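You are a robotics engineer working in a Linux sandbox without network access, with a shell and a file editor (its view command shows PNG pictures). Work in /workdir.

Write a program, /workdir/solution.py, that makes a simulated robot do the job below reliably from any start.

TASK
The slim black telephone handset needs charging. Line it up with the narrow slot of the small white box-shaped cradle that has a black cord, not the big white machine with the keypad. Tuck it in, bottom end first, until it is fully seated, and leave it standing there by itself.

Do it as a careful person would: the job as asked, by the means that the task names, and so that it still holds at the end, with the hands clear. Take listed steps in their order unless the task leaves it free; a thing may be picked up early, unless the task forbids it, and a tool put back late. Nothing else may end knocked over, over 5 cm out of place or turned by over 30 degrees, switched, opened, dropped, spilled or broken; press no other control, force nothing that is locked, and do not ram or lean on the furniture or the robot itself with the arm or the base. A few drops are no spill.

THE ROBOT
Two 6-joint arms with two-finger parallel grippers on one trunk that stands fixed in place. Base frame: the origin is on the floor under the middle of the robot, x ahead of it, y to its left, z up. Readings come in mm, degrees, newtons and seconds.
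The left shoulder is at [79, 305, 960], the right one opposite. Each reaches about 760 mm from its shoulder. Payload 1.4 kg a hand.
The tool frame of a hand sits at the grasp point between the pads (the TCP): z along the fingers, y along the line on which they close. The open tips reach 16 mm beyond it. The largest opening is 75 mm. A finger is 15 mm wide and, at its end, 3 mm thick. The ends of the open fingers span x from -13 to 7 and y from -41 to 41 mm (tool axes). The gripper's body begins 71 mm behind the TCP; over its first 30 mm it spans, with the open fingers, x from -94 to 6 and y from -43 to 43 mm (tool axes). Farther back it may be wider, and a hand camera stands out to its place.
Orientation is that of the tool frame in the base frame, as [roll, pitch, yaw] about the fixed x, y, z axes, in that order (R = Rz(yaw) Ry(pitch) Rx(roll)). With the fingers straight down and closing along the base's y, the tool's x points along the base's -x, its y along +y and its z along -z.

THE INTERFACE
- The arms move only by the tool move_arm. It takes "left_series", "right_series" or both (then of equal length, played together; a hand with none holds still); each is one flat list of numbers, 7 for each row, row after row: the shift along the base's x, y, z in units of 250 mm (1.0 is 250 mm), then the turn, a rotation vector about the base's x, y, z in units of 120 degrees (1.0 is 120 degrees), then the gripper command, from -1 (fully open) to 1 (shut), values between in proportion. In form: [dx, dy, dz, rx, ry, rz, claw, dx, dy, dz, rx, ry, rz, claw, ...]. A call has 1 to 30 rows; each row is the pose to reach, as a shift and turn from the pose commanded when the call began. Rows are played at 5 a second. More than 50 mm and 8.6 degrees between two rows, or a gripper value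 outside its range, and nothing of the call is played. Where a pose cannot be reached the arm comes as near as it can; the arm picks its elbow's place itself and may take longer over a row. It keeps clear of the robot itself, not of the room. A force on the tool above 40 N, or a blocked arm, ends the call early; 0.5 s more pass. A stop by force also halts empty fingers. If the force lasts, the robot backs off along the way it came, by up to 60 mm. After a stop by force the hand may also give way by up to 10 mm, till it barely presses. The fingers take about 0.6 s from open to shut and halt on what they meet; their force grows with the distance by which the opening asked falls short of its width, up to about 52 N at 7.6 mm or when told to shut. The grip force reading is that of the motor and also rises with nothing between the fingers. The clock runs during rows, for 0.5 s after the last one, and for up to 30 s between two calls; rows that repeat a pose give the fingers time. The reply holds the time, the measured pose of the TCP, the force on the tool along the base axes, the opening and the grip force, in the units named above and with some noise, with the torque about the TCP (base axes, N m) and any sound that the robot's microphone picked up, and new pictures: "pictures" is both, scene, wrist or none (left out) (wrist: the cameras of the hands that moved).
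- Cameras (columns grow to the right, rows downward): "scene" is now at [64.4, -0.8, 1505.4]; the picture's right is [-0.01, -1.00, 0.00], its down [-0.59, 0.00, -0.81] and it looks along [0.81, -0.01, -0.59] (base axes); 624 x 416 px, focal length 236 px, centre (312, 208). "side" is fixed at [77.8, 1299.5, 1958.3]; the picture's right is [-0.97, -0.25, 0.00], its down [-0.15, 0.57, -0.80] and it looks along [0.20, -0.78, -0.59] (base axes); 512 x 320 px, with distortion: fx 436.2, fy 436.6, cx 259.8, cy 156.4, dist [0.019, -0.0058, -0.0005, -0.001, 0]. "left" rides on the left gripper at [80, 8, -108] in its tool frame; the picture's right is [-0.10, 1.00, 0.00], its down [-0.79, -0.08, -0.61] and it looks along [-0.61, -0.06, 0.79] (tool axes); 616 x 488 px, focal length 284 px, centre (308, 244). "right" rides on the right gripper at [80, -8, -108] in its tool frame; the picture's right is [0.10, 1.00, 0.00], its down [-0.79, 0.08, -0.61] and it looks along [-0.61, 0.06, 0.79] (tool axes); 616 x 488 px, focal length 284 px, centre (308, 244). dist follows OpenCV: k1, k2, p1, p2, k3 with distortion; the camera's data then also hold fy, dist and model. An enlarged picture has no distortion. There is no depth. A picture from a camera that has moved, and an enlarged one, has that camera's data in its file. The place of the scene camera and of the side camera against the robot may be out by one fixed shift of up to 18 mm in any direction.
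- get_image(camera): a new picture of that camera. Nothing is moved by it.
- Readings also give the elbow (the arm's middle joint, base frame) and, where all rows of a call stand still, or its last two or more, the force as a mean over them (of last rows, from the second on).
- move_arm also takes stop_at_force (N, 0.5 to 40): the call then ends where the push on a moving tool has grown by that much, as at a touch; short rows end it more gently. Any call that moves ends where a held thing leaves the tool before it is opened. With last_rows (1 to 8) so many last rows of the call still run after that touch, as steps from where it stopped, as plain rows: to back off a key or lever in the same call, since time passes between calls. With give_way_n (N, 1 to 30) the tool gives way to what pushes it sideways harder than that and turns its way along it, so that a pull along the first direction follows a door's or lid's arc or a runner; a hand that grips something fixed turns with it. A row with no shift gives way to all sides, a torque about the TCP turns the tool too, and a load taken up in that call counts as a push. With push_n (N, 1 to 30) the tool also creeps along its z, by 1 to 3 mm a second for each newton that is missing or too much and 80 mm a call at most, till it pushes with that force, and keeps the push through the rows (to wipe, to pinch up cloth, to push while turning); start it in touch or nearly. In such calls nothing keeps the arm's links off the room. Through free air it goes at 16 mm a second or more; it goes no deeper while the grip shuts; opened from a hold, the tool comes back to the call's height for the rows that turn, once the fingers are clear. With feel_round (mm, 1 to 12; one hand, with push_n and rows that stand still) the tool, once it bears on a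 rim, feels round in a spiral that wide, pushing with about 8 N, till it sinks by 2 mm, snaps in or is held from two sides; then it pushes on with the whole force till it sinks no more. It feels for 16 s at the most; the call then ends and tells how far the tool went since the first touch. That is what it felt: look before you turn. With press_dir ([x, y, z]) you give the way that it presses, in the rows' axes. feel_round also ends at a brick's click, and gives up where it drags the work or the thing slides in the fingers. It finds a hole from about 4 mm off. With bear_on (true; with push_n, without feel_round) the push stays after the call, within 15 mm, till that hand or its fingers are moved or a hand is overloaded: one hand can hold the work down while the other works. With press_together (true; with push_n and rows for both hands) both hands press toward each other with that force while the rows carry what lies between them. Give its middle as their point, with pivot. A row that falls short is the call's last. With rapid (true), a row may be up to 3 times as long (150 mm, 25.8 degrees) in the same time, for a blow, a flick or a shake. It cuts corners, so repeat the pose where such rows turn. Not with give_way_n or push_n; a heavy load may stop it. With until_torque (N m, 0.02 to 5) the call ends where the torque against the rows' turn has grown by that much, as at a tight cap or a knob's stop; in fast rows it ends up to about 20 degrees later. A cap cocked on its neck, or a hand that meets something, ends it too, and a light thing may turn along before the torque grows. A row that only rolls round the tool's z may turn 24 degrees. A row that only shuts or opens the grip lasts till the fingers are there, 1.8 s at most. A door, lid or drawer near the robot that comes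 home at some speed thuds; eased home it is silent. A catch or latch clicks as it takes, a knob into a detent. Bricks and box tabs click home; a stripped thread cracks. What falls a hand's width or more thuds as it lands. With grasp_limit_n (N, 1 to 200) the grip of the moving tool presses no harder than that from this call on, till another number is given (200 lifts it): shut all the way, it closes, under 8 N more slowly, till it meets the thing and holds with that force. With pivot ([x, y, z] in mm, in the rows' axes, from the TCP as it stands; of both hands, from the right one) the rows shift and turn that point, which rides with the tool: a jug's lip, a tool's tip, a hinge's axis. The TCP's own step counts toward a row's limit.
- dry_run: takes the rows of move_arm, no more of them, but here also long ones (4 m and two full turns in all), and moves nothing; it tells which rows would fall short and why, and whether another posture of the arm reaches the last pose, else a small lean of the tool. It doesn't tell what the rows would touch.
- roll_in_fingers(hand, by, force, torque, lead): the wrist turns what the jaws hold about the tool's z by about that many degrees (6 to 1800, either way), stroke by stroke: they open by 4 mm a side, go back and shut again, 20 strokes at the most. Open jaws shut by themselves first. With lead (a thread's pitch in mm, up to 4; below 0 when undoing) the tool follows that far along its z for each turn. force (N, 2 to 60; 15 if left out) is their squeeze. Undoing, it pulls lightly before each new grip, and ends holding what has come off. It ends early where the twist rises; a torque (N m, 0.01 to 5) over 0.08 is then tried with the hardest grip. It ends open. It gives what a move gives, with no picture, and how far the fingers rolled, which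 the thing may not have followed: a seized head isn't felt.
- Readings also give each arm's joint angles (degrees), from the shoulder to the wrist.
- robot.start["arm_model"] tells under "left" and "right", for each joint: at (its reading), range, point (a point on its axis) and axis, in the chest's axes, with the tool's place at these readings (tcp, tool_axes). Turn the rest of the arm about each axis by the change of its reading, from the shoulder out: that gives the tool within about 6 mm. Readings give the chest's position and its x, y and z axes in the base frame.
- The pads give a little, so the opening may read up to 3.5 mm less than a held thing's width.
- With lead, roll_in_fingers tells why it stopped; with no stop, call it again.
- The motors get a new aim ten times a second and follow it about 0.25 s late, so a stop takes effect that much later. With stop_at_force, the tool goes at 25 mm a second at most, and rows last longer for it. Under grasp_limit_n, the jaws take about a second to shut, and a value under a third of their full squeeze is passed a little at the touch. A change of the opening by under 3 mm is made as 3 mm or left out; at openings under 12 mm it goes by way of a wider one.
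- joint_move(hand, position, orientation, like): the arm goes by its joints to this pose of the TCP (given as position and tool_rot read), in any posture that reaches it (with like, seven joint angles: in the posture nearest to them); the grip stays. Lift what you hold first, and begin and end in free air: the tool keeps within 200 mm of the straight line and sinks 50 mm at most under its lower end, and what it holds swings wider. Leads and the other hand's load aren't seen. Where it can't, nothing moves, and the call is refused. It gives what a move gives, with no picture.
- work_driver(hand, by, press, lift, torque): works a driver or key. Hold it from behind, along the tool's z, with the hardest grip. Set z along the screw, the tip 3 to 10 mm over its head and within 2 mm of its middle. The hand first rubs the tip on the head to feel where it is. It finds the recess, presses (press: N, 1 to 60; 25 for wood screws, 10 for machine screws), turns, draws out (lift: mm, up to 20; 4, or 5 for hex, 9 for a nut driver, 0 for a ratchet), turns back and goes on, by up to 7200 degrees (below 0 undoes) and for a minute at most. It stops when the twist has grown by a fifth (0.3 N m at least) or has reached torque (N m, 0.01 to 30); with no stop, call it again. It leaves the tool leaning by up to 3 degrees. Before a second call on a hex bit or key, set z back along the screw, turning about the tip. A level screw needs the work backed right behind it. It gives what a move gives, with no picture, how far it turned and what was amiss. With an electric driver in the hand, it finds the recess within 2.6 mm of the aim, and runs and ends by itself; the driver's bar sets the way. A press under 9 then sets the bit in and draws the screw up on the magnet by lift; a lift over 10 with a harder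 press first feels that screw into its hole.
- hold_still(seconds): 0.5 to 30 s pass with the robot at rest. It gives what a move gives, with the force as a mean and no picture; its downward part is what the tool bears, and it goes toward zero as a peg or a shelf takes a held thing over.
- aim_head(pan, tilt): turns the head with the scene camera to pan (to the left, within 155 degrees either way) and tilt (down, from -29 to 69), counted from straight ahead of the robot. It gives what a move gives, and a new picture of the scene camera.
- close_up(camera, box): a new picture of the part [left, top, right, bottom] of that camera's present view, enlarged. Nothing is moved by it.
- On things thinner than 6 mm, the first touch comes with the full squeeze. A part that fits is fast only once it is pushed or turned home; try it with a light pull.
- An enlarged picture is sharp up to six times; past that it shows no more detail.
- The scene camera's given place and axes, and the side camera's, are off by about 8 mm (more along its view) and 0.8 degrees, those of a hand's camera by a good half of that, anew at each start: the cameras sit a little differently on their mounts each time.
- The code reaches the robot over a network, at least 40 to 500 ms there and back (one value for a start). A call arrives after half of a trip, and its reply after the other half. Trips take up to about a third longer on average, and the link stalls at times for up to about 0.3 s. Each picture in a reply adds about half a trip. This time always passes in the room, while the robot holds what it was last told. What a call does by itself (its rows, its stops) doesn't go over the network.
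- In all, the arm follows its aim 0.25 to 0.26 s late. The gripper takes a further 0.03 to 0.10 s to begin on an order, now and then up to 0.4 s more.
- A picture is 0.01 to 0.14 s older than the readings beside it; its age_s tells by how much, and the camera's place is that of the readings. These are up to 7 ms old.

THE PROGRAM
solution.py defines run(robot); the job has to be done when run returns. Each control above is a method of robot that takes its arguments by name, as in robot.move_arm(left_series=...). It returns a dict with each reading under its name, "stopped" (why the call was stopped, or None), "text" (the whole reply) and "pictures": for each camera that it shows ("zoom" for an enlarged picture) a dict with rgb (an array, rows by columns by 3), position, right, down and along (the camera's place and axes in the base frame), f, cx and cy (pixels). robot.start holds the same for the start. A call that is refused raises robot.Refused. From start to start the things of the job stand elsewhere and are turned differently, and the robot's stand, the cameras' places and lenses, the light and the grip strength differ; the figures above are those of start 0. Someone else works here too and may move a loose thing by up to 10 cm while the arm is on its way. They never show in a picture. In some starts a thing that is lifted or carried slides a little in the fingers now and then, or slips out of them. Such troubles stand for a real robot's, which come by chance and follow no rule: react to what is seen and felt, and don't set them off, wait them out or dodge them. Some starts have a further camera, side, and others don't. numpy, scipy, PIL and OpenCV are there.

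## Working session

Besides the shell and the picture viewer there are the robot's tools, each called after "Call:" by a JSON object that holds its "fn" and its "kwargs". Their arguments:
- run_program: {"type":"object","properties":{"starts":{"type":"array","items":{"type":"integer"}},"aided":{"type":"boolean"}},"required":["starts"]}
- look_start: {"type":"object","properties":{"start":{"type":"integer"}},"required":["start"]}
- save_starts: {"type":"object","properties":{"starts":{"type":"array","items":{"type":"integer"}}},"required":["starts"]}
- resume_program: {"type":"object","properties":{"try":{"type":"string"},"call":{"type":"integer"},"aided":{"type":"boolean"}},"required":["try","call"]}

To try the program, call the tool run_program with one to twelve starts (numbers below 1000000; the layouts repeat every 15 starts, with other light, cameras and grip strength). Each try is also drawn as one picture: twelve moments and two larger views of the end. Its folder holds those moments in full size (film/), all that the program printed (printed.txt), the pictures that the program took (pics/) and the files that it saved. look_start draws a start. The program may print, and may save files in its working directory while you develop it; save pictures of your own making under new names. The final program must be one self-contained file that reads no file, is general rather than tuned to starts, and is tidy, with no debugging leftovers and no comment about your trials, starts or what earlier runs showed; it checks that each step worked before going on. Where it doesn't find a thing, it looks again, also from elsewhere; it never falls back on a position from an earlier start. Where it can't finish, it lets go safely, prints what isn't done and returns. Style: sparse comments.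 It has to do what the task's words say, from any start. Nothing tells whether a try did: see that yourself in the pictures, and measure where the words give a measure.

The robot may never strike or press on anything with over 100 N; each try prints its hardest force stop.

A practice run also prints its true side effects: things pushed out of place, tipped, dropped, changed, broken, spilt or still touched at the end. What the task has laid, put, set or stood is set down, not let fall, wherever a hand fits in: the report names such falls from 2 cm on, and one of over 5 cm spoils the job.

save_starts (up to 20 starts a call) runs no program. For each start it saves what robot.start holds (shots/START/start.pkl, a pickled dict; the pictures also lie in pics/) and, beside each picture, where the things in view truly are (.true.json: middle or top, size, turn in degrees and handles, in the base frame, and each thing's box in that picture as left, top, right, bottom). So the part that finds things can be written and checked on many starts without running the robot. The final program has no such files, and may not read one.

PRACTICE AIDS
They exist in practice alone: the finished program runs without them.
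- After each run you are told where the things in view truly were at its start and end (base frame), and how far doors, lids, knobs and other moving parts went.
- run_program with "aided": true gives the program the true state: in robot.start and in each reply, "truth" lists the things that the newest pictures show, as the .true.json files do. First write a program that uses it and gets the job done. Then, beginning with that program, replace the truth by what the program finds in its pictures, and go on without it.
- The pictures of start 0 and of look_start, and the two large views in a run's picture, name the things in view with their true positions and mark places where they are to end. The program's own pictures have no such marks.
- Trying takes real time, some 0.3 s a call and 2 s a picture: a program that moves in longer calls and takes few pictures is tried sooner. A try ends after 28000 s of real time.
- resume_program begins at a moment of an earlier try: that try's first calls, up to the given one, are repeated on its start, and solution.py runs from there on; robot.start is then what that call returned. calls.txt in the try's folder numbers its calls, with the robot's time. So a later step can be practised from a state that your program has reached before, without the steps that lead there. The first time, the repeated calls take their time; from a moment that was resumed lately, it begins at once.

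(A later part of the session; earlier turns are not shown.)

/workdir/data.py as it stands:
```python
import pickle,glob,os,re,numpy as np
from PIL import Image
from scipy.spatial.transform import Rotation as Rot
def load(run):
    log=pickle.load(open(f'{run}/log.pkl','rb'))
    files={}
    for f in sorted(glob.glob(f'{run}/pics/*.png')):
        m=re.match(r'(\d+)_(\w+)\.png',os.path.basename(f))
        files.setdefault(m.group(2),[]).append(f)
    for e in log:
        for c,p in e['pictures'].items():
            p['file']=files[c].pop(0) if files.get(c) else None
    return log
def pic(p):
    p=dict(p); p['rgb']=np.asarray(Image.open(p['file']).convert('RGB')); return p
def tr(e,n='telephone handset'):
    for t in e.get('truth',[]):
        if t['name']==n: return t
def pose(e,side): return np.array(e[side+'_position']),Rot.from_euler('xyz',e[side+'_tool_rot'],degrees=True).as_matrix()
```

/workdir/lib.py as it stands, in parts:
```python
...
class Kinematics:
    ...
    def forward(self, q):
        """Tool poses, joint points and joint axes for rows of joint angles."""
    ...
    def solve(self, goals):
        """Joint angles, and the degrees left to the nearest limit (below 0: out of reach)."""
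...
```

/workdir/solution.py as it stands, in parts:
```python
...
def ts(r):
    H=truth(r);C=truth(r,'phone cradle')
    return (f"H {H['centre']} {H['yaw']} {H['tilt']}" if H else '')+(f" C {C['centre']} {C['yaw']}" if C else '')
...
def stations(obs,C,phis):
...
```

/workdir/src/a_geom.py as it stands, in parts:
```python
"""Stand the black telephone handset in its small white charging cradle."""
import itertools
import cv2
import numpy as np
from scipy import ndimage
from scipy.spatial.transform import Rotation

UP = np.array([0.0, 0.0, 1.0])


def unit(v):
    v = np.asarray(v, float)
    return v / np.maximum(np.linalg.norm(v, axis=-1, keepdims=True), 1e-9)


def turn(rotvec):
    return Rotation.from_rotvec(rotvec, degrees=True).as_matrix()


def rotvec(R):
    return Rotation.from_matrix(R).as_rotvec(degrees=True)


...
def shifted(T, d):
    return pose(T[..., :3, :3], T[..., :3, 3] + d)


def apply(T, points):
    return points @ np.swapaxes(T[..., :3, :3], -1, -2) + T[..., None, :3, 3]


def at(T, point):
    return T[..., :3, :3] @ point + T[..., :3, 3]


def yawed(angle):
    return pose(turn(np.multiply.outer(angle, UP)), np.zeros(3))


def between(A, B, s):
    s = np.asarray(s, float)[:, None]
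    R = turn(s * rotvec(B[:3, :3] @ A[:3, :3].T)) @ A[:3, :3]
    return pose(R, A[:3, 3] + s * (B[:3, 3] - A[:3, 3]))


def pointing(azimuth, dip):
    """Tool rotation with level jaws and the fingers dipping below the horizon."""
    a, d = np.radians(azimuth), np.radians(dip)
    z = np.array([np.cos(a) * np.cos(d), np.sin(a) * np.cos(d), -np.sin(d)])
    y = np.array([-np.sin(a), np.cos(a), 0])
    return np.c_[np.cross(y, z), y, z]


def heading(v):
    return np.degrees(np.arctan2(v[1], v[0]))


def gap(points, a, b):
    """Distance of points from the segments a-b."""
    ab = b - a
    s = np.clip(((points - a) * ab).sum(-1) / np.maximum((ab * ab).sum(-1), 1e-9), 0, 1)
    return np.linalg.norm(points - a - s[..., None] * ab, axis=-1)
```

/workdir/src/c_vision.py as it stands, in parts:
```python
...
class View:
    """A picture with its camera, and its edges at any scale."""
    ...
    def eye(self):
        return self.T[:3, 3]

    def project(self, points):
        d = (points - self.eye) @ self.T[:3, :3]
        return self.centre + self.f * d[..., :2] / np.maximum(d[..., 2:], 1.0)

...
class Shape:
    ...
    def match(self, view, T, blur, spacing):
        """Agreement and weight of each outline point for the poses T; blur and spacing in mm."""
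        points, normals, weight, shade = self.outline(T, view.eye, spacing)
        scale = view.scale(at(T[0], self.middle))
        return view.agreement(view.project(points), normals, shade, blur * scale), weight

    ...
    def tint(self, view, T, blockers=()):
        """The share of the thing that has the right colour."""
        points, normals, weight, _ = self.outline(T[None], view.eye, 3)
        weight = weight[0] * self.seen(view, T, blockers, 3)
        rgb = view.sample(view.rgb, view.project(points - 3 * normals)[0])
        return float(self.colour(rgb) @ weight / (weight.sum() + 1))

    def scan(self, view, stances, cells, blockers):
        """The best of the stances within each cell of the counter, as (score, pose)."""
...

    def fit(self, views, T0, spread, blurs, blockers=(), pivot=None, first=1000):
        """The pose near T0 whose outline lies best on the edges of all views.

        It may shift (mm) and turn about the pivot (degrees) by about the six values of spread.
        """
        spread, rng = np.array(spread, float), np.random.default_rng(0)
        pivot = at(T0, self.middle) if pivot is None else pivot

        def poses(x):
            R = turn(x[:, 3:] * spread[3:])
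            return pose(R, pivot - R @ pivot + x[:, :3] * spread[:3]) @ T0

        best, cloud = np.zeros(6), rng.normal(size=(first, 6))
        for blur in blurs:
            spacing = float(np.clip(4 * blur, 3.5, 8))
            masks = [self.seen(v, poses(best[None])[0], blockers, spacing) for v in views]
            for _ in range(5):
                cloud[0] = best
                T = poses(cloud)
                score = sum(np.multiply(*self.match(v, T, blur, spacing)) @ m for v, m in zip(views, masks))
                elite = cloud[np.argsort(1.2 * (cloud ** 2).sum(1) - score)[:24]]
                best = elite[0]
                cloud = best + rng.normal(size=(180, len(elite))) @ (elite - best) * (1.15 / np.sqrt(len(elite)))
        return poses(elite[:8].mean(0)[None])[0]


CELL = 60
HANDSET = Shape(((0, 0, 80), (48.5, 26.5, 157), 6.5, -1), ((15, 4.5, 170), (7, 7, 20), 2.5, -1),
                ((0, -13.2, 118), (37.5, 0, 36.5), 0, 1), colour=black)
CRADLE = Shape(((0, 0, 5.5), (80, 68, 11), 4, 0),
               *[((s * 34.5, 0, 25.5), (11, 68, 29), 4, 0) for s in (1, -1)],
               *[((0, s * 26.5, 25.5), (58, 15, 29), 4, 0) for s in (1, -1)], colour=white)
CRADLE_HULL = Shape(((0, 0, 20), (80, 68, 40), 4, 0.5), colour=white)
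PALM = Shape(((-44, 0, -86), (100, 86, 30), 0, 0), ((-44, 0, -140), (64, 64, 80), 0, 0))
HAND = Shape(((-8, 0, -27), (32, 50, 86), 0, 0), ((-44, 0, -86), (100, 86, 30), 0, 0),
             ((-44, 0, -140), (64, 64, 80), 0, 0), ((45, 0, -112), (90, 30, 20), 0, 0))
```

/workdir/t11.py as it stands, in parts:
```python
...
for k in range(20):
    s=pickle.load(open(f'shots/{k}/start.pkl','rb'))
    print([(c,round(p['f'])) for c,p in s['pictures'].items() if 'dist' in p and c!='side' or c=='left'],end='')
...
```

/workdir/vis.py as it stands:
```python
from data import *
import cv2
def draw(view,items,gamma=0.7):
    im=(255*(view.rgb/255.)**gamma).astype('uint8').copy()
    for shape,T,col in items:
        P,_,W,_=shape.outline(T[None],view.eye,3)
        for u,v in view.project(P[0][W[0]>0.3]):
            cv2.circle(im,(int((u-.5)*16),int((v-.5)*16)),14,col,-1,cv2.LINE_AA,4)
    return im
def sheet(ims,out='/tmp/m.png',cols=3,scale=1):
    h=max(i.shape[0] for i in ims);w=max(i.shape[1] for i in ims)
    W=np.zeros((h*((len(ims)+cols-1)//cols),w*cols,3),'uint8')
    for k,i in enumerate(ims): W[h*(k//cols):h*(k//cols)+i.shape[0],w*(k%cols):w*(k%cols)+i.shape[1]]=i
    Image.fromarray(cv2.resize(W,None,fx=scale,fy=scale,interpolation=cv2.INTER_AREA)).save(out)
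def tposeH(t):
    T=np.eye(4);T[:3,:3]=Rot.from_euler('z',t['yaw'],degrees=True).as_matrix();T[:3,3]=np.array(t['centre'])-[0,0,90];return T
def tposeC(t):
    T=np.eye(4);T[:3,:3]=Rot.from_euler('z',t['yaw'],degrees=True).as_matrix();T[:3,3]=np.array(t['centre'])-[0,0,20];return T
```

View /tmp/m.png

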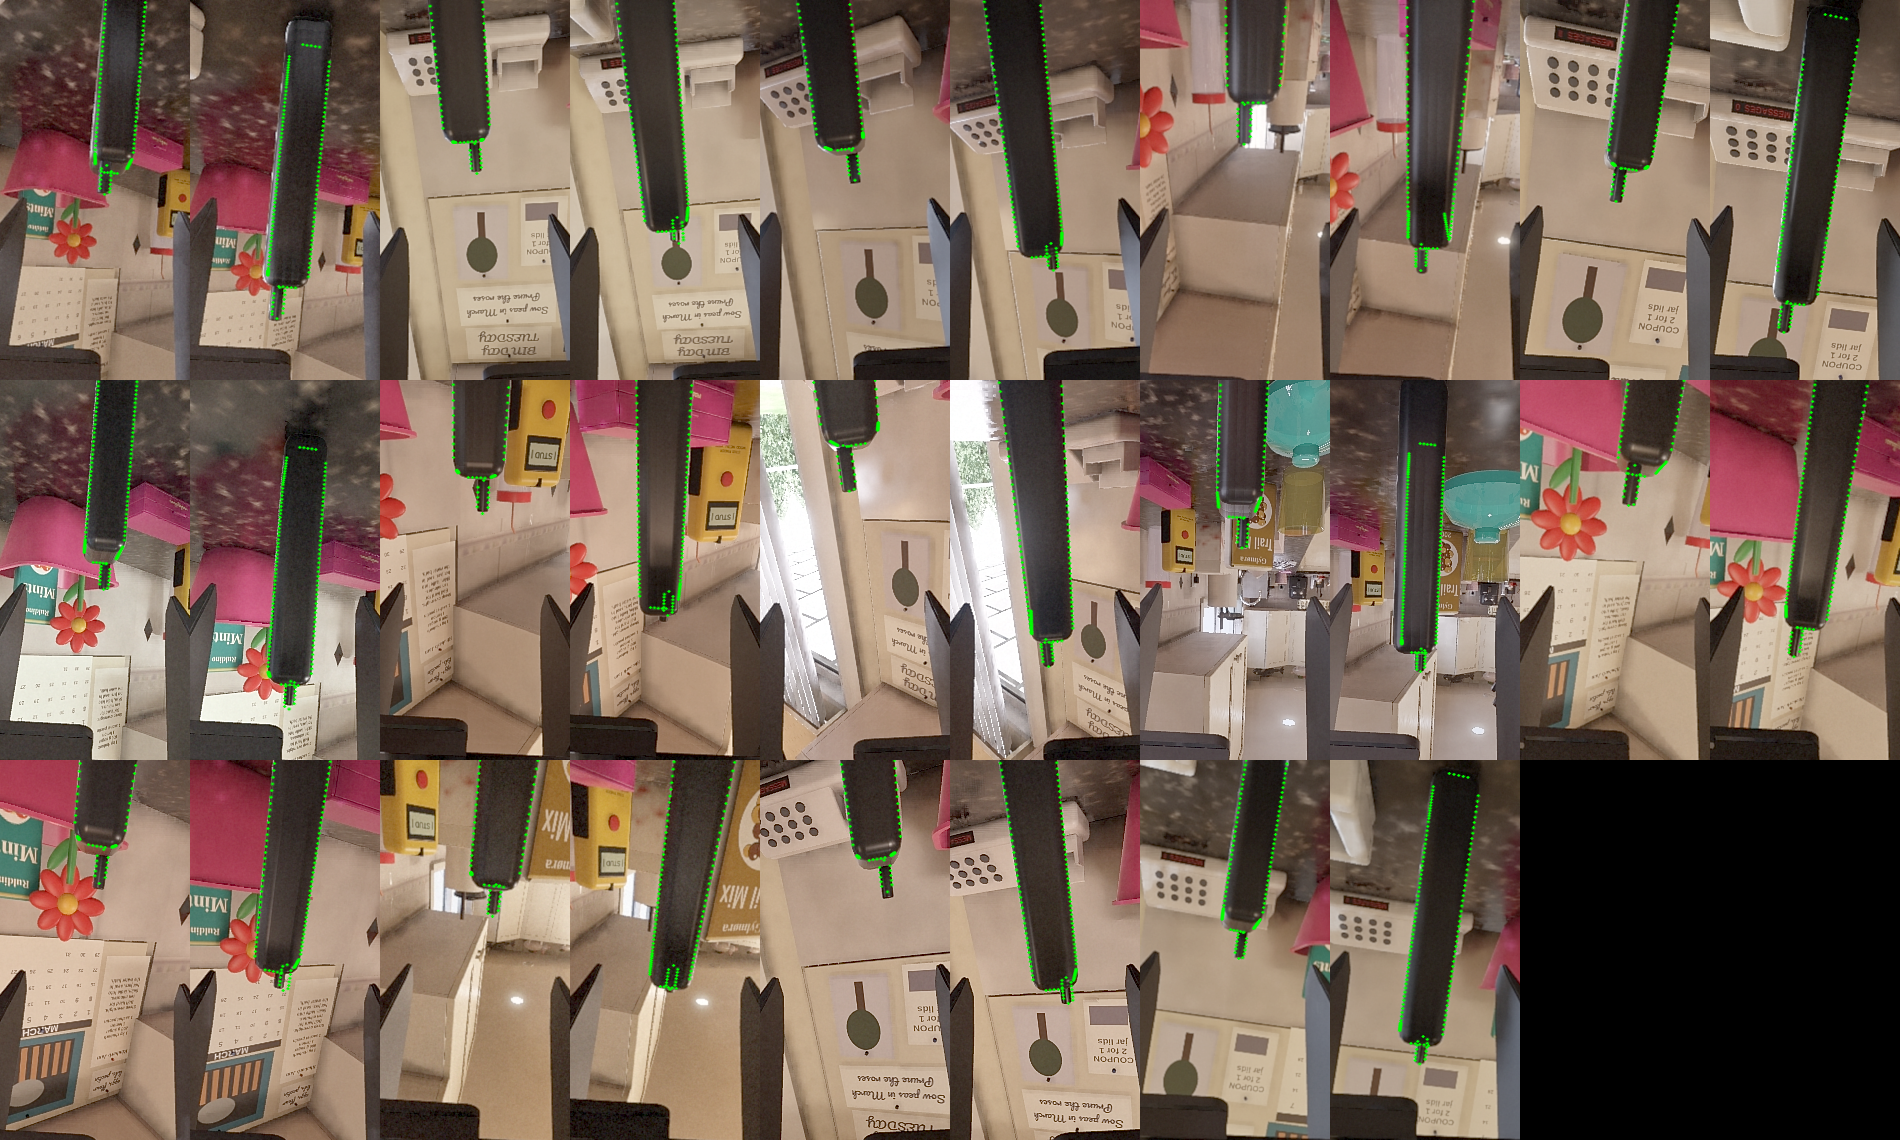

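```bash
cd /workdir && python3 - <<'E'
s=open('src/c_vision.py').read()
a=s.index('    def fit(self'); b=s.index('CELL = 60')
s=s[:a]+'''    def fit(self, views, starts, spread, blurs, blockers=(), pivot=None, first=1000):
        """The pose near one of the starts whose outline lies best on the edges of all views.

        It may shift (mm) and turn about the pivot (degrees) by about the six values of spread.
        """
        rng, results = np.random.default_rng(0), []
        for start in starts:
            centre = at(start, self.middle) if pivot is None else pivot
            best, cloud = np.zeros(6), rng.normal(size=(first, 6))
            for blur in blurs:
                spacing = float(np.clip(4 * blur, 3.5, 8))
                masks = [self.seen(v, nudged(start, best * spread, centre), blockers, spacing) for v in views]
                for _ in range(5):
                    cloud[0] = best
                    T = nudged(start, cloud * spread, centre)
                    score = sum(np.multiply(*self.match(v, T, blur, spacing)) @ m for v, m in zip(views, masks))
                    score -= 1.2 * (cloud ** 2).sum(1)
                    elite = cloud[np.argsort(-score)[:24]]
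                    best = elite[0]
                    cloud = best + rng.normal(size=(180, 24)) @ (elite - best) * 0.235
            results.append((score.max(), nudged(start, elite[:8].mean(0) * spread, centre)))
        return max(results, key=lambda result: result[0])[1]


'''+s[b:]
open('src/c_vision.py','w').write(s)
s=open('src/a_geom.py').read()
s=s.replace('''def between(''','''def nudged(T, change, pivot):
    """T shifted by the first three values of change and turned about the pivot by the last three."""
    R = turn(change[..., 3:])
    return pose(R, pivot - R @ pivot + change[..., :3]) @ T


def tilt(T):
    return np.degrees(np.arccos(np.clip(T[2, 2], -1, 1)))


def between(''')
s=s.replace("import numpy as np\n","import numpy as np\nfrom numpy.linalg import inv, norm\n")
open('src/a_geom.py','w').write(s)
E
cat > src/d_arm.py <<'E'


class Setback(Exception):
    """A step didn't work; the job starts over from a fresh look."""


class Arm:
    def __init__(self, job, side):
        self.job, self.side, self.claw = job, side, OPEN
        self.sign = 1 if side == "left" else -1
        self.kinematics = Kinematics(job.state, side)
        self.rest = pose(pointing(0, 40), (340, 380 * self.sign, 1200))
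        self.parked = self.raised = False

    def reading(self, name):
        return self.job.state[f"{self.side}_{name}"]

    @property
    def pose(self):
        R = Rotation.from_euler("xyz", self.reading("tool_rot"), degrees=True).as_matrix()
        return pose(R, self.reading("position"))

    @property
    def holding(self):
        return self.claw == SHUT and self.reading("grip_width") > 15

    def room(self, goals):
        return self.kinematics.solve(goals)[1]

    def skeleton(self, tools):
        """Points along the arm and hand for each of the tool poses."""
        joints = self.kinematics.forward(self.kinematics.solve(tools)[0])[1]
        chain = np.concatenate([joints[:, 1:5], apply(tools, np.array([(-44, 0, -86), (0, 0, 0), LENS]))], 1)
        return np.concatenate([chain[:, :-1] + s * np.diff(chain, axis=1) for s in (0.25, 0.5, 0.75, 1)], 1)

    def move(self, goal, speed=100, wait=0):
        """Ease along a straight line; the rows make up what the soft joints fell short by so far."""
        start, held = self.pose, self.holding
        shift, twist = goal[:3, 3] - start[:3, 3], rotvec(goal[:3, :3] @ start[:3, :3].T)
        count = int(np.clip(np.ceil(5 * max(norm(shift), 6 * norm(twist)) / speed), 1, 30 - wait))
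        way = np.r_[0.5 - 0.5 * np.cos(np.pi * np.arange(1, count + 1) / count), np.ones(wait)]
        rows = np.c_[np.outer(way, np.r_[shift / 250, twist / 120]), np.full(len(way), self.claw)]
        reply = self.job.robot.move_arm(**{f"{self.side}_series": rows.ravel().tolist()})
        self.job.state.update(reply)
        self.parked = False
        if held and not self.holding:
            raise Setback("the handset slipped out of the fingers")
        if reply["stopped"]:
            raise Setback(f"the {self.side} arm stopped: {reply['stopped']}")

    def settle(self, goal, tolerance, speed=60, tries=4):
        for _ in range(tries):
            self.move(goal, speed)
            if norm(goal[:3, 3] - self.pose[:3, 3]) < tolerance:
                break

    def lower(self, goal):
        """Sink to the goal in short steps; False if something bears the hand before that."""
        pressed = 0.0
        while pressed < 9:
            height = self.pose[2, 3] - goal[2, 3]
            if height < 1:
                return True
            step = min(6, height + 1)
            self.move(shifted(goal, (height - step) * UP), 30)
            sunk = height - self.pose[2, 3] + goal[2, 3]
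            pressed = pressed + step - sunk if sunk < 0.5 * step else 0.0
        self.move(shifted(self.pose, 0.6 * pressed * UP), 30)
        return False

    def set_claw(self, claw):
        self.claw = claw
        rows = [0.0] * 6 + [claw]
        self.job.state.update(self.job.robot.move_arm(**{f"{self.side}_series": rows * 5}))

    def rise(self):
        """Get above everything on the counter."""
        if not self.raised:
            self.move(shifted(self.pose, max(1000 - self.pose[2, 3], 0) * UP))
            x, y, _ = self.pose[:3, 3]
            self.move(pose(self.rest[:3, :3], (max(x, 330), y, self.rest[2, 3])), 150)
            self.raised = True
        elif self.pose[2, 3] < CLEAR - 15:
            self.move(shifted(self.pose, (CLEAR - self.pose[2, 3]) * UP))

    def travel(self, goal):
        self.rise()
        high = shifted(goal, max(CLEAR + 20 - goal[2, 3], 0) * UP)
        if norm(high[:2, 3] - self.pose[:2, 3]) > 40:
            self.move(high, 150)
        self.move(goal, wait=2)

    def park(self):
        if self.raised and not self.parked:
            self.rise()
            self.move(self.rest, 150)
            self.parked = True
E
cat > src/e_eyes.py <<'E'


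class Camera:
    def __init__(self, robot, name):
        self.robot, self.name = robot, name
        self.view = None
        self.cradle = None

    def look(self):
        self.view = View(self.robot.get_image(camera=self.name)["pictures"][self.name])
        return self.view

    def zoom(self, centre, radius):
        """An enlarged view of a ball about the centre."""
        size = self.view.size
        uv = self.view.project(centre + radius * np.r_[np.eye(3), -np.eye(3)] @ self.view.T[:3, :3].T)
        low, high = np.clip(uv.min(0), 0, size), np.clip(uv.max(0), 0, size)
        span = size * np.clip(((high - low) / size).max(), 1 / 6, 0.98)
        corner = np.clip((low + high - span) / 2, 0, size - span)
        box = [int(v) for v in np.r_[corner, corner + span]]
        return View(self.robot.close_up(camera=self.name, box=box)["pictures"]["zoom"])

    def locate(self, shape, views, stances, cells, blockers=()):
        """Scan the views for the thing, and return the first likely pose that a close look confirms."""
        hull = CRADLE_HULL if shape is CRADLE else shape
        lean = 0.6 if self.name == "scene" else 3
        found = [(score, T, view) for view in views for score, T in hull.scan(view, stances, cells, blockers)]
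        likely = []
        for _, T, view in sorted(found, key=lambda item: -item[0])[:6]:
            T = hull.fit([view], [T], (6, 6, 6, lean, lean, 8), (2.2, 1.1), blockers, first=500)
            likely.append((shape.support(view, T, blockers) * min(shape.tint(view, T, blockers), 0.6), T))
        tried = []
        for _, T in sorted(likely, key=lambda item: -item[0]):
            if len(tried) < 3 and all(norm(T[:3, 3] - other[:3, 3]) > 15 for other in tried):
                tried.append(T)
                view = self.zoom(at(T, shape.middle), shape.radius + 25)
                starts = [T, T @ yawed(180)] * (2 if shape is HANDSET else 1)
                T = shape.fit([view], starts, (5, 5, 5, lean, lean, 7), (2, 1, 0.6), blockers)
                note('locate', self.name, shape is HANDSET, T, shape.support(view, T, blockers), shape.tint(view, T, blockers))
                if shape.support(view, T, blockers) > SURE and shape.tint(view, T, blockers) > 0.5:
                    return T
        return None

    def grounded(self, T, height):
        """The pose moved along the line of sight to the given height."""
        sight = T[:3, 3] - self.view.eye
        return shifted(T, sight * (height - T[2, 3]) / sight[2])


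def cells_about(point, reach, heights):
    steps = np.arange(-reach, reach + 1, CELL)
    return np.r_[point[:2], 0] + np.array(list(itertools.product(steps, steps, heights)))
E
cat > src/f_job.py <<'E'


class Job:
    def __init__(self, robot):
        self.robot, self.state = robot, dict(robot.start)
        self.arms = {side: Arm(self, side) for side in ("left", "right")}
        self.cameras = {name: Camera(robot, name) for name in ("scene", "left", "right")}
        self.head = self.cameras["scene"]
        self.handset = self.cradle = None
        self.hand = self.helper = self.grip = None
        self.stations = []

    def hands(self):
        return [(HAND, arm.pose, 15) for arm in self.arms.values()]

    def survey(self):
        """Find the handset and the cradle on the counter."""
        for arm in self.arms.values():
            arm.park()
        self.head.view = View(self.robot.aim_head(pan=-3, tilt=44)["pictures"]["scene"])
        views = [self.head.zoom(np.array([590, y, 980.0]), 215) for y in (-130, 190)]
        cells = cells_about((600, 30), 420, [COUNTER - 8])
        cells = cells[abs(cells[:, 0] - 600) <= 240]
        handset = self.head.locate(HANDSET, views, STANDING, cells, self.hands())
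        if handset is None:
            raise Setback("the handset isn't in sight")
        cradle = self.head.locate(CRADLE, views, CRADLE_TURNS, cells, self.hands() + [(HANDSET, handset, 2)])
        if cradle is None:
            raise Setback("the cradle isn't in sight")
        self.head.cradle = cradle
        self.handset, self.cradle = (level(self.head.grounded(T, COUNTER)) for T in (handset, cradle))
        note('survey', self.handset, self.cradle)

    def plan(self):
        """Choose the arm, its hold on the handset and the handset's turn in the cradle."""
        options = [(side, dip, twist, end) for side in (0, 180, 90, 270) for dip in range(0, 41, 5)
                   for twist in ((0, -12, 12, -24, 24) if side % 180 == 0 else (0,)) for end in (0, 180)]
        side, dip, twist, end = np.array(options, float).T
        grips = np.array([pose(pointing(a, d), GRIP_POINT) for a, d in zip(side, dip)])
        picks = self.handset @ yawed(twist) @ grips
        places = shifted(self.cradle, FLOOR * UP) @ yawed(end) @ grips
        best = None
        for arm in self.arms.values():
            room = np.minimum(workroom(arm, picks, LIFT), workroom(arm, places, LIFT - FLOOR))
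            merit = dip + 0.7 * np.minimum(room, 25) - 1.2 * abs(twist) - 25 * (side % 180 > 0) - 8 * (arm.sign > 0)
            merit += 10 * (arm is self.hand)
            i = np.argmax(np.where(room > 4, merit, -np.inf))
            if room[i] > 4 and (best is None or merit[i] > best[0]):
                best = merit[i], arm, grips[i], twist[i], end[i], room[i], dip[i]
        if best is None:
            raise Setback("no arm can take the handset to the cradle")
        _, self.hand, self.grip, self.twist, self.end, _, _ = best
        self.helper, = (arm for arm in self.arms.values() if arm is not self.hand)
        note('plan', self.hand.side, best[3:])

    def grasp_pose(self, back=0.0):
        """The tool's pose at the grasp, or that far before it on a slanting way in."""
        T = self.handset @ yawed(self.twist) @ self.grip
        return shifted(T, -back * pointing(heading(T[:3, 2]), 45)[:, 2])

    def look_pose(self):
        T = self.grasp_pose(135)
        options = np.array([pose(pointing(heading(T[:3, 2]), dip), T[:3, 3]) for dip in range(45, -1, -5)])
        return options[np.argmax(np.minimum(self.hand.room(options), 10))]

    def approach(self):
        """Bring the hand's camera before the handset, following it if it has been moved."""
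        for _ in range(4):
            self.plan()
            self.helper.park()
            self.hand.travel(self.look_pose())
            camera, palm = self.cameras[self.hand.side], [(PALM, self.hand.pose, 2)]
            view = camera.look()
            seen = self.refit(view, 14, 6)
            if seen is not None and norm(at(seen, GRIP_POINT) - at(self.handset, GRIP_POINT))< 45:
                self.handset = seen
                return
            cells = cells_about(self.handset[:3, 3], 120, COUNTER + np.array([-10, 20]))
            seen = camera.locate(HANDSET, [view], STANDING, cells, palm)
            if seen is None:
                break
            self.handset = level(seen, GRIP_POINT)
        raise Setback("the handset isn't where it was")

    def refit(self, view, shift, yaw):
        """The handset as the hand's camera sees it near where it should be, or None."""
        palm = [(PALM, self.hand.pose, 2)]
        starts = [self.handset, self.handset @ yawed(180)] * 2
        T = HANDSET.fit([view], starts, (shift, shift, shift, 3, 3, yaw), (3, 1.5, 0.8), palm,
                        at(self.handset, GRIP_POINT), 2000)
        note('refit', T, HANDSET.support(view, T, palm), HANDSET.tint(view, T, palm))
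        if HANDSET.support(view, T, palm) > SURE and HANDSET.tint(view, T, palm) > 0.5:
            return level(T, GRIP_POINT)
        return None

    def pick_up(self):
        self.approach()
        hand, camera = self.hand, self.cameras[self.hand.side]
        for back in (60, 0, 0, 0):
            hand.settle(self.grasp_pose(back), 4, tries=3)
            seen = self.refit(camera.look(), 6, 3)
            if seen is None:
                raise Setback("the handset isn't where it was")
            self.handset = seen
            miss = (inv(hand.pose) @ self.grasp_pose())[:3, 3]
            if (abs(miss) < (6, 4, 6)).all():
                break
        hand.set_claw(SHUT)
        width = 28 if abs(self.grip[1, 1]) > 0.5 else 50
        if abs(hand.reading("grip_width") - width + 1) > 5:
            raise Setback("the fingers didn't get a proper hold")
        self.home = hand.pose
        hand.settle(shifted(hand.pose, LIFT * UP), 8, tries=2)

    def held(self):
        return self.hand.pose @ inv(self.grip)

    def over_slot(self, height):
        """The tool's pose with the handset upright and its foot that high over the cradle's base."""
        return shifted(self.cradle, height * UP) @ yawed(self.end) @ self.grip

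    def choose_stations(self):
        """Two poses from which the free hand's camera sees the slot, clear of the working arm."""
        arm, target = self.helper, at(self.cradle, RIM * UP)
        options = np.array(list(itertools.product(range(60, 166, 15), (26, 33, 40, 48), (350, 420, 490),
                                                  (-25, 0, 25), (15, 22))), float)
        side, rise, distance, swing, nod = options.T
        sights = np.array([pointing(arm.sign * a, -b)[:, 2] for a, b in zip(side, rise)])
        R = np.array([pointing(a, b) for a, b in zip(arm.sign * side + 180 + swing, rise + nod)])
        tools = pose(R, target + distance[:, None] * sights - R @ LENS)
        room = arm.room(tools)
        top = self.over_slot(LIFT)
        working = self.hand.skeleton(np.array([top, self.over_slot(FLOOR), backed(top, 70)])).reshape(-1, 3)
        usable = (room > 8) & (tools[:, 2, 3] > CLEAR)
        for i in np.flatnonzero(usable):
            usable[i] = (gap(working, target, at(tools[i], LENS)).min() > 55
                         and norm(arm.skeleton(tools[i, None])[0, :, None] - working, axis=-1).min() > 160)
        if not usable.any():
            raise Setback("the free hand can't get a view of the cradle")
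        ease = np.where(usable, 0.3 * np.minimum(room, 25) - 0.04 * distance - 0.3 * abs(rise - 30), -np.inf)
        across = np.degrees(np.arccos(abs(sights[:, :2] @ unit(top[:2, 1])) / norm(sights[:, :2], axis=1) - 1e-9))
        first = np.argmax(ease - 0.4 * abs(across - 10))
        apart = np.degrees(np.arccos(np.clip(sights @ sights[first], -1, 1)))
        second = np.argmax(ease + np.minimum(apart, 45))
        self.stations = [tools[first], tools[second]]
        note('stations', options[first], options[second], room[first], room[second], apart[second])

    def go_to_station(self):
        self.helper.rise()
        self.helper.move(self.stations[0], 130, wait=2)
        self.cameras[self.helper.side].look()

    def blockers(self, cradle):
        """The working hand and the handset, placed as they are against the given cradle."""
        frame = cradle @ inv(self.cradle)
        return [(HAND, frame @ self.hand.pose, 5), (HANDSET, frame @ self.handset_now(), 4)]

    def handset_now(self):
        return self.held() if self.hand.holding else self.handset

    def find_cradle(self, camera):
        views = [camera.zoom(at(self.cradle, RIM * UP), 210)]
        cells = cells_about(self.cradle[:3, 3], 120, [COUNTER - 8])
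        return camera.locate(CRADLE, views, CRADLE_TURNS, cells, [(HAND, self.hand.pose, 0)])

    def cradle_view(self, camera):
        """A close view with its camera placed in the cradle's own frame, or None."""
        lean = 0.6 if camera is self.head else 2
        for search in (False, True):
            if search:
                camera.cradle = self.find_cradle(camera)
            if camera.cradle is not None:
                T = alike(camera.cradle, self.cradle)
                view, blockers = camera.zoom(at(T, 75 * UP), 110), self.blockers(T)
                T = CRADLE.fit([view], [T], (3, 3, 3, lean, lean, 2), (1.6, 0.8, 0.5), blockers, first=500)
                note('cradle_view', camera.name, T, CRADLE.support(view, T, blockers))
                if CRADLE.support(view, T, blockers) > SURE:
                    camera.cradle, view.T = T, inv(T) @ view.T
                    return view
        return None

    def sight_roughly(self):
        """Tell from one wide view where the cradle is against the handset in the hand."""
        camera = self.cameras[self.helper.side]
        cradle = camera.cradle = self.find_cradle(camera)
        if cradle is None:
            raise Setback("the cradle isn't where it was")
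        cradle = alike(cradle, self.cradle)
        starts = [self.held(), cradle @ inv(self.cradle) @ self.held()] * 2
        blockers = [(PALM, self.helper.pose, 2), (CRADLE_HULL, cradle, 0)]
        handset = HANDSET.fit([camera.view], starts, (15, 15, 15, 4, 4, 4), (5, 2.5, 1.2), blockers, first=3000)
        note('rough', cradle, handset, HANDSET.support(camera.view, handset, blockers))
        offset = inv(cradle) @ handset
        if abs(rotvec(cradle[:3, :3] @ self.cradle[:3, :3].T)[2]) > 10:
            self.cradle = level(cradle)
        self.cradle[:3, 3] += at(self.held(), GRIP_POINT) - at(self.cradle @ offset, GRIP_POINT)

    def measure(self):
        """The handset's pose in the cradle's frame, from two sides."""
        camera, frame = self.cameras[self.helper.side], inv(self.cradle)
        guess = frame @ self.handset_now()
        blockers = [(CRADLE_HULL, np.eye(4), 0) if guess[2, 3] < RIM - 5 else (CRADLE, np.eye(4), 0),
                    (HAND, frame @ self.hand.pose, 3)]
        views = []
        if self.head_sees:
            view = self.cradle_view(self.head)
            self.head_sees = view is not None and HANDSET.seen(view, guess, blockers, 4).sum() > 15
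            views += [view] * bool(self.head_sees)
        views.append(self.cradle_view(camera))
        if not self.head_sees or views[-1] is None:
            self.stations.reverse()
            self.go_to_station()
            camera.cradle = None
            views.append(self.cradle_view(camera))
        views = [view for view in views if view is not None]
        if len(views) < 2:
            raise Setback("the cradle can't be seen from two sides")
        T = HANDSET.fit(views, [guess, guess @ yawed(180)], (5, 5, 5, 3, 3, 3), (2.5, 1.2, 0.6), blockers, first=1500)
        support = [HANDSET.support(view, T, blockers) for view in views]
        note('measure', T, guess, support, len(views), self.head_sees)
        if max(support) < SURE:
            raise Setback("the handset can't be made out over the cradle")
        return alike(T, guess)

    def track(self):
        """Measure, and correct the hold and the cradle's place so that they agree with it."""
        T = self.measure()
        tool = self.hand.pose
        self.cradle[:3, 3] += tool[:3, 3] - at(self.cradle @ T, GRIP_POINT)
        self.grip = inv(self.cradle @ T) @ tool
        return T @ yawed(self.end)

    def carry(self):
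        for _ in range(3):
            self.helper.park()
            self.hand.settle(self.over_slot(LIFT), 8, 80, tries=2)
            self.choose_stations()
            self.go_to_station()
            self.sight_roughly()
            if norm((self.over_slot(LIFT) - self.hand.pose)[:2, 3]) < 45:
                self.head_sees = True
                return
        raise Setback("the handset didn't get over the cradle")

    def line_up(self):
        height = RIM + 25
        for _ in range(8):
            self.hand.settle(self.over_slot(height), 1.5, 40)
            T = self.track()
            off, turned = norm(T[:2, 3]), rotvec(T[:3, :3])
            if off < 1.8 and norm(turned[:2]) < 2 and abs(turned[2]) < 3 and T[2, 3] < RIM + 14:
                return
            height = RIM + (9 if off < 10 else 16)

    def seat(self):
        for _ in range(4):
            self.line_up()
            self.hand.lower(self.over_slot(FLOOR - 5))
            for _ in range(3):
                T = self.track()
                if T[2, 3] > RIM - 8:
                    break
                if T[2, 3] < FLOOR + 3 and tilt(T) < 3:
                    return
                self.hand.lower(self.over_slot(FLOOR - 5))
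            self.hand.move(shifted(self.hand.pose, (RIM + 25 - T[2, 3]) * UP), 40)
        raise Setback("the handset doesn't go into the slot")

    def release(self):
        self.handset = self.held()
        self.hand.set_claw(OPEN)
        self.withdraw()

    def withdraw(self):
        self.hand.move(shifted(backed(self.hand.pose, 55), 45 * UP), 50)
        self.hand.move(shifted(backed(self.hand.pose, 30), 70 * UP))

    def seated(self):
        T = self.measure()
        return abs(T[2, 3] - FLOOR) < 5 and norm(T[:2, 3]) < 10 and tilt(T) < 6

    def let_go(self):
        """Leave the handset standing where it was taken from, if it is still held, and open the hand."""
        if self.hand is None:
            return
        if self.hand.holding:
            self.helper.park()
            self.hand.move(shifted(self.hand.pose, max(self.home[2, 3] + LIFT - self.hand.pose[2, 3], 0) * UP), 50)
            self.hand.settle(shifted(self.home, LIFT * UP), 5, 80)
            self.hand.lower(shifted(self.home, -30 * UP))
        if self.hand.claw == SHUT:
            self.hand.set_claw(OPEN)
        if self.hand.pose[2, 3] < CLEAR - 15 and self.hand.raised:
            self.withdraw()


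def level(T, point=np.zeros(3)):
    """T stood upright about one of its points."""
    R = yawed(heading(T[:3, 0]))[:3, :3]
    return pose(R, at(T, point) - R @ point)


def alike(T, other):
    """T or T turned half round its own axis, whichever is nearer to the other."""
    return T if T[:3, 0] @ other[:3, 0] > 0 else T @ yawed(180)


def backed(tools, distance):
    return shifted(tools, -distance * unit(tools[..., :3, 2] * (1, 1, 0)))


def workroom(arm, tools, lift):
    """The least room in the joints at the poses, a little beyond them and lifted from them."""
    return arm.room(np.array([backed(tools, -12), backed(tools, 25), shifted(tools, lift * UP)])).min(0)


def run(robot):
    job = Job(robot)
    for _ in range(2):
        try:
            job.survey()
            job.pick_up()
            job.carry()
            job.seat()
            job.release()
            if job.seated():
                for arm in job.arms.values():
                    arm.park()
                print("The handset stands in its cradle.")
                return
        except Setback as setback:
            print(f"Setback: {setback}.")
            note('setback', str(setback))
            job.let_go()
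    print("Not done: the handset isn't seated in its cradle.")
E
python3 - <<'E'
s=open('/workdir/src/a_geom.py').read()
s=s.replace('''UP = np.array([0.0, 0.0, 1.0])
''','''UP = np.array([0.0, 0.0, 1.0])
OPEN, SHUT = -1.0, 1.0
COUNTER = 915.0                            # height of the counter top
CLEAR = COUNTER + 235                      # a tool this high passes over all that stands there
RIM, FLOOR = 40.0, 11.0                    # of the slot, over the cradle's base
LIFT = 85.0
GRIP_POINT = np.array([0.0, 0.0, 130.0])   # over the handset's foot
LENS = np.array([80.0, 0.0, -108.0])       # a hand's camera, in the tool frame
SURE = 0.75                                # share of an outline that must be seen to trust it
CELL = 60
''')
open('/workdir/src/a_geom.py','w').write(s)
s=open('/workdir/src/c_vision.py').read()
s=s.replace("CELL = 60\n","")
s+="STANDING, CRADLE_TURNS = yawed(np.arange(0, 360, 20)), yawed(np.arange(0, 180, 15))\n"
open('/workdir/src/c_vision.py','w').write(s)
E
cat > devlog.py <<'E'

import pickle as _pk, traceback as _tb, time as _tm
_LOG=[]; _NOTES=[]
def note(*a):
    _NOTES.append((len(_LOG)-1,)+tuple(x.copy() if isinstance(x,np.ndarray) else x for x in a))
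class _Spy:
    def __init__(s,robot):
        s._r=robot; s.Refused=robot.Refused; s.start=robot.start; s._note('start',{},robot.start)
    def _note(s,name,kw,r):
        e={k:v for k,v in r.items() if k!='pictures'}
        e['call']=name; e['kw']=kw
        e['pictures']={c:{k:v for k,v in p.items() if k!='rgb'} for c,p in r.get('pictures',{}).items()}
        _LOG.append(e)
    def __getattr__(s,name):
        f=getattr(s._r,name)
        def g(**kw):
            r=f(**kw); s._note(name,kw,r); return r
        return g
_run=run
def run(robot):
    del _LOG[:],_NOTES[:]
    spy=_Spy(robot)
    try: _run(spy)
    finally:
        _pk.dump(_LOG,open('log.pkl','wb')); _pk.dump(_NOTES,open('notes.pkl','wb'))
E
cat > build.sh <<'E'
#!/bin/sh
cd /workdir
cat src/*.py > lib.py; echo 'def note(*a): pass' >> lib.py
if [ "$1" = final ]; then cat src/*.py | grep -v "^ *note(" > solution.py; else cat src/*.py devlog.py > solution.py; fi
python3 -m py_compile solution.py && wc -l solution.py
E
chmod +x build.sh; ./build.sh
cat > t12.py <<'E'
from vis import *
import lib,time
from lib import *
lib.note=lambda *a: print('   ',str(a).replace('np.float64','').replace('array',''))
np.set_printoptions(suppress=True,precision=0)
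class R: pass
for k in range(15):
    s=pickle.load(open(f'shots/{k}/start.pkl','rb')); r=R(); r.start=s
    import json
    t={}
    for f in glob.glob(f'shots/{k}/**/*.true.json',recursive=True):
        j=json.load(open(f)); j=j if isinstance(j,list) else j.get('things',j)
        for x in j: t[x['name']]=x
    job=Job(r); job.handset=tposeH(t['telephone handset']); job.cradle=tposeC(t['phone cradle'])
    t0=time.time(); print(k,job.handset[:2,3],t['telephone handset']['yaw'],job.cradle[:2,3])
    job.plan(); t1=time.time(); job.choose_stations(); 
print(t1-t0,time.time()-t1)
E
python3 t12.py
```

```text
861 solution.py
0 [527. -73.] -137.0 [ 600. -160.]
    ('plan', 'right', ((0.0), (180.0), (33.148930227412826), (35.0)))
    ('stations', ([120.,  26., 490.,  25.,  15.]), ([150.,  26., 490.,   0.,  15.]), (25.44697118230124), (27.1670756962681), (26.90333376391834))
1 [582. -81.] -49.0 [ 559. -149.]
    ('plan', 'left', ((0.0), (0.0), (28.213490994074753), (15.0)))
    ('stations', ([150.,  33., 420., -25.,  15.]), ([165.,  33., 420.,   0.,  15.]), (18.782021832843526), (18.19689263440455), (12.56935288514123))
2 [621. 118.] -22.0 [550. -60.]
    ('plan', 'left', ((0.0), (0.0), (22.862249767431447), (20.0)))
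    ('stations', ([120.,  26., 490., -25.,  15.]), ([150.,  26., 490., -25.,  15.]), (8.416358957639659), (22.020811884208115), (26.90333376391834))
3 [635. -12.] -104.0 [ 550. -210.]
    ('plan', 'right', ((0.0), (180.0), (22.96312035216096), (0.0)))
    ('stations', ([120.,  26., 490.,  25.,  15.]), ([120.,  26., 490.,  25.,  15.]), (29.3583480579233), (29.3583480579233), (1.2074182697257333e-06))
4 [558. -18.] -141.0 [ 550. -160.]
    ('plan', 'right', ((0.0), (180.0), (20.57849203968007), (35.0)))
    ('stations', ([120.,  26., 490.,  25.,  15.]), ([150.,  26., 490.,   0.,  15.]), (28.924682253935714), (25.067082561979397), (26.90333376391834))
5 [ 698. -158.] 179.0 [ 600. -210.]
    ('plan', 'right', ((0.0), (180.0), (39.68636344737663), (15.0)))
    ('stations', ([120.,  26., 490.,  25.,  15.]), ([135.,  26., 490., -25.,  15.]), (24.631772674516256), (25.787341644874182), (13.474471950355452))
6 [547. -15.] 40.0 [ 550. -160.]
    ('plan', 'right', ((0.0), (0.0), (30.520900902094816), (35.0)))
    ('stations', ([120.,  26., 490.,  25.,  15.]), ([150.,  26., 490.,   0.,  15.]), (28.900666547855003), (25.080816189081602), (26.90333376391834))
7 [534. 158.] 81.0 [ 550. -110.]
    ('plan', 'right', ((0.0), (0.0), (35.95420909863264), (5.0)))
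    ('stations', ([120.,  26., 490.,  25.,  15.]), ([135.,  26., 490.,   0.,  15.]), (26.98647676510751), (28.472176211458823), (13.474471950355452))
8 [616. 120.] -13.0 [550. -60.]
    ('plan', 'left', ((0.0), (0.0), (22.84877047790684), (20.0)))
    ('stations', ([120.,  26., 490., -25.,  15.]), ([150.,  26., 490., -25.,  15.]), (8.335563205820847), (21.956671714692476), (26.90333376391834))
9 [549. -25.] 1.0 [ 550. -110.]
    ('plan', 'right', ((0.0), (0.0), (37.16096516775909), (30.0)))
    ('stations', ([120.,  26., 490.,  25.,  15.]), ([150.,  26., 490.,   0.,  15.]), (26.9456045625277), (26.23930187638809), (26.90333376391834))
10 [621.  70.] 52.0 [ 600. -210.]
    ('plan', 'right', ((0.0), (0.0), (37.03058102307432), (10.0)))
    ('stations', ([120.,  26., 490.,  25.,  15.]), ([135.,  26., 490., -25.,  15.]), (24.612604996012642), (25.763759691352384), (13.474471950355452))
11 [593. 154.] 135.0 [ 550. -110.]
    ('plan', 'left', ((0.0), (180.0), (30.122331728897763), (10.0)))
    ('stations', ([135.,  33., 420., -25.,  15.]), ([135.,  26., 490., -25.,  15.]), (15.274246838386873), (16.671583264659816), (6.9999999999999725))
12 [437. -73.] 78.0 [ 550. -110.]
    ('plan', 'right', ((0.0), (0.0), (21.593705694186212), (35.0)))
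    ('stations', ([120.,  26., 490.,  25.,  15.]), ([150.,  26., 490.,   0.,  15.]), (26.888826949781595), (26.224163884743426), (26.90333376391834))
13 [582.  76.] -137.0 [ 550. -160.]
    ('plan', 'right', ((0.0), (180.0), (32.865132709766755), (20.0)))
    ('stations', ([120.,  26., 490.,  25.,  15.]), ([150.,  26., 490., -25.,  15.]), (28.94600620364553), (30.264426787400772), (26.90333376391834))
14 [589.  85.] 33.0 [ 550. -160.]
    ('plan', 'right', ((0.0), (0.0), (18.642334954934), (20.0)))
    ('stations', ([120.,  26., 490.,  25.,  15.]), ([150.,  26., 490., -25.,  15.]), (28.936723039089962), (30.26858425448348), (26.90333376391834))
0.22983551025390625 0.10755038261413574
```

```bash
cd /workdir && cat > t13.py <<'E'
from vis import *
import lib,time,json
from lib import *
class R: pass
def truth(k):
    t={}
    for f in glob.glob(f'shots/{k}/**/*.true.json',recursive=True):
        j=json.load(open(f)); j=j if isinstance(j,list) else j.get('things',j)
        for x in j: t[x['name']]=x
    return t
def mkjob(k):
    s=pickle.load(open(f'shots/{k}/start.pkl','rb')); r=R(); r.start=s; t=truth(k)
    job=Job(r); job.handset=tposeH(t['telephone handset']); job.cradle=tposeC(t['phone cradle']); return job
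if __name__=='__main__':
  for k in (1,3,5,8,11):
    self=mkjob(k); self.plan()
    arm, target = self.helper, at(self.cradle, RIM * UP)
    sides=range(60,171,10); rises=(18,24,30,38,46,54)
    options = np.array(list(itertools.product(sides, rises, (330,380,440,500,560),(-36,-18,0,18,36), (14, 22))), float)
    side, rise, distance, swing, nod = options.T
    sights = np.array([pointing(arm.sign * a, -b)[:, 2] for a, b in zip(side, rise)])
    Rm = np.array([pointing(a, b) for a, b in zip(arm.sign * side + 180 + swing, rise + nod)])
    tools = pose(Rm, target + distance[:, None] * sights - Rm @ LENS)
    room = arm.room(tools); top = self.over_slot(LIFT)
    working = self.hand.skeleton(np.array([top, self.over_slot(FLOOR), backed(top, 70)])).reshape(-1, 3)
    ok=(room>6)&(tools[:,2,3]>1120)
    cl=np.zeros(len(ok)); 
    for i in np.flatnonzero(ok): cl[i]=norm(arm.skeleton(tools[i, None])[0, :, None] - working, axis=-1).min()*(gap(working, target, at(tools[i], LENS)).min()>45 or -1)
    print('layout',k,self.hand.side,'   sides',list(sides))
    for r in rises:
        print(r,' '.join('%9s'%('%d/%d'%(c[np.argmax(abs(c))],distance[m][np.argmax(abs(c))]) if (c:=cl[m]).any() else '-') for a in sides for m in [(side==a)&(rise==r)]))
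E
python3 t13.py
```

```text
layout 1 left    sides [60, 70, 80, 90, 100, 110, 120, 130, 140, 150, 160, 170]
18         -         -         -         -         -         -   375/500   431/560   431/560   400/560   369/560   310/500
24         -         -         -         -         -         -   303/440   358/500   413/560   410/560   398/560   295/500
30         -         -         -         -         -         -   234/380   286/440   339/500   337/500   327/500   269/440
38         -         -         -         -         -         -         -   173/330   210/380   210/380   208/380   170/330
46         -         -         -         -         -         -         -         -         -         -         -         -
54         -         -         -         -         -         -         -         -         -         -         -         -
layout 3 right    sides [60, 70, 80, 90, 100, 110, 120, 130, 140, 150, 160, 170]
18         -         -         -         -   431/560   425/560   406/560   378/560   342/560  -263/560  -178/560   -80/560
24         -         -         -         -         -   406/560   389/560   361/560   322/560  -212/560  -135/560         -
30         -         -         -         -         -         -   321/500   301/560   236/440  -130/440         -         -
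38         -         -         -         -         -         -         -         -         -         -         -         -
46         -         -         -         -         -         -         -         -         -         -         -         -
54         -         -         -         -         -         -         -         -         -         -         -         -
layout 5 right    sides [60, 70, 80, 90, 100, 110, 120, 130, 140, 150, 160, 170]
18         -         -         -         -   375/500   425/560   406/560   380/560   347/560   286/560  -190/560  -104/560
24         -         -         -         -         -   405/560   387/560   363/560   326/560   254/560  -143/500         -
30         -         -         -         -         -         -         -   260/500   232/500         -         -         -
38         -         -         -         -         -         -         -         -         -         -         -         -
46         -         -         -         -         -         -         -         -         -         -         -         -
54         -         -         -         -         -         -         -         -         -         -         -         -
layout 8 left    sides [60, 70, 80, 90, 100, 110, 120, 130, 140, 150, 160, 170]
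18         -         -         -         -         -   343/500   363/560   365/560   344/560   312/560   242/560  -205/560
24         -         -         -         -         -   302/440   330/500   351/560   317/560   286/560  -216/500  -173/560
30         -         -         -         -         -   234/380   271/440   287/500   255/500   222/500  -159/500  -107/500
38         -         -         -         -         -         -         -   193/380   171/380  -147/380   -90/330   -44/330
46         -         -         -         -         -         -         -         -         -         -         -         -
54         -         -         -         -         -         -         -         -         -         -         -         -
layout 11 left    sides [60, 70, 80, 90, 100, 110, 120, 130, 140, 150, 160, 170]
18         -         -         -         -         -   316/500   326/560   325/560   324/560   304/560  -274/560  -186/560
24         -         -         -         -         -   281/440   300/500   320/560   316/560   280/560  -213/560  -163/560
30         -         -         -         -         -         -   261/440   290/500   260/500   222/500  -152/440   -92/500
38         -         -         -         -         -         -         -   199/380   178/380  -152/380  -121/380   -71/330
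46         -         -         -         -         -         -         -         -         -         -         -         -
54         -         -         -         -         -         -         -         -         -         -         -         -
```

```bash
cd /workdir && python3 - <<'E'
s=open('src/f_job.py').read()
s=s.replace('''itertools.product(range(60, 166, 15), (26, 33, 40, 48), (350, 420, 490),
                                                  (-25, 0, 25), (15, 22))), float)
        side, rise, distance, swing, nod = options.T''','''itertools.product(range(90, 166, 5), (21, 25, 30), (420, 490, 560),
                                                  (-32, -16, 0, 16, 32))), float)
        side, rise, distance, swing = options.T''').replace("rise + nod)","rise + 15)")
s=s.replace("usable = (room > 8) &","usable = (room > 5) &").replace(".min() > 55",".min() > 45").replace(".min() > 160)",".min() > 200)")
a=s.index("        ease = np.where(usable"); b=s.index("        self.stations = [tools")
s=s[:a]+'''        ease = np.where(usable, 0.4 * np.minimum(room, 20) - 0.02 * distance - 0.1 * abs(swing), -np.inf)
        first = np.argmax(ease - 0.8 * side)
        apart = abs(side - side[first])
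        second = np.argmax(ease + np.minimum(apart, 45))
'''+s[b:]
open('src/f_job.py','w').write(s)
E
./build.sh; python3 t12.py | grep -v plan | cut -c1-130
```

```text
860 solution.py
0 [527. -73.] -137.0 [ 600. -160.]
    ('stations', ([110.,  21., 560.,  32.]), ([155.,  21., 560.,   0.]), (25.854665743668242), (27.23663982805332), (45.0))
1 [582. -81.] -49.0 [ 559. -149.]
    ('stations', ([125.,  25., 490., -32.]), ([165.,  25., 490.,   0.]), (8.551378755661773), (20.047163464356984), (40.0))
2 [621. 118.] -22.0 [550. -60.]
    ('stations', ([115.,  25., 490., -32.]), ([160.,  21., 560.,  32.]), (8.32108564097129), (17.483907540510515), (45.0))
3 [635. -12.] -104.0 [ 550. -210.]
    ('stations', ([105.,  21., 560.,  16.]), ([145.,  21., 560.,   0.]), (16.033444490153215), (31.45751042500742), (40.0))
4 [558. -18.] -141.0 [ 550. -160.]
    ('stations', ([105.,  21., 560.,  32.]), ([150.,  21., 560.,   0.]), (21.982007091679492), (25.75099955685271), (45.0))
5 [ 698. -158.] 179.0 [ 600. -210.]
    ('stations', ([110.,  21., 560.,  16.]), ([155.,  21., 560.,   0.]), (20.815854886031303), (25.35757755945709), (45.0))
6 [547. -15.] 40.0 [ 550. -160.]
    ('stations', ([105.,  21., 560.,  32.]), ([150.,  21., 560.,   0.]), (21.920192657522747), (25.778454420100147), (45.0))
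7 [534. 158.] 81.0 [ 550. -110.]
    ('stations', ([105.,  25., 490.,  32.]), ([150.,  21., 560.,   0.]), (11.15478326620459), (24.294253536451507), (45.0))
8 [616. 120.] -13.0 [550. -60.]
    ('stations', ([115.,  25., 490., -32.]), ([160.,  21., 560.,  32.]), (8.218744166812797), (17.45038938658729), (45.0))
9 [549. -25.] 1.0 [ 550. -110.]
    ('stations', ([105.,  25., 490.,  32.]), ([150.,  21., 560.,   0.]), (11.110571118552116), (24.242582504742515), (45.0))
10 [621.  70.] 52.0 [ 600. -210.]
    ('stations', ([110.,  21., 560.,  16.]), ([150.,  21., 560.,   0.]), (20.800661801636025), (31.83203645159356), (40.0))
11 [593. 154.] 135.0 [ 550. -110.]
    ('stations', ([120.,  25., 490., -32.]), ([150.,  25., 490., -32.]), (7.824712472376689), (23.63473922495851), (30.0))
12 [437. -73.] 78.0 [ 550. -110.]
    ('stations', ([105.,  25., 490.,  32.]), ([150.,  21., 560.,   0.]), (10.921281478144294), (24.224605961560798), (45.0))
13 [582.  76.] -137.0 [ 550. -160.]
    ('stations', ([105.,  21., 560.,  32.]), ([150.,  21., 560.,   0.]), (22.010609304115732), (25.76091834834711), (45.0))
14 [589.  85.] 33.0 [ 550. -160.]
    ('stations', ([105.,  21., 560.,  32.]), ([150.,  21., 560.,   0.]), (21.967673436039405), (25.79346237738457), (45.0))
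0.20033788681030273 0.4934244155883789
```

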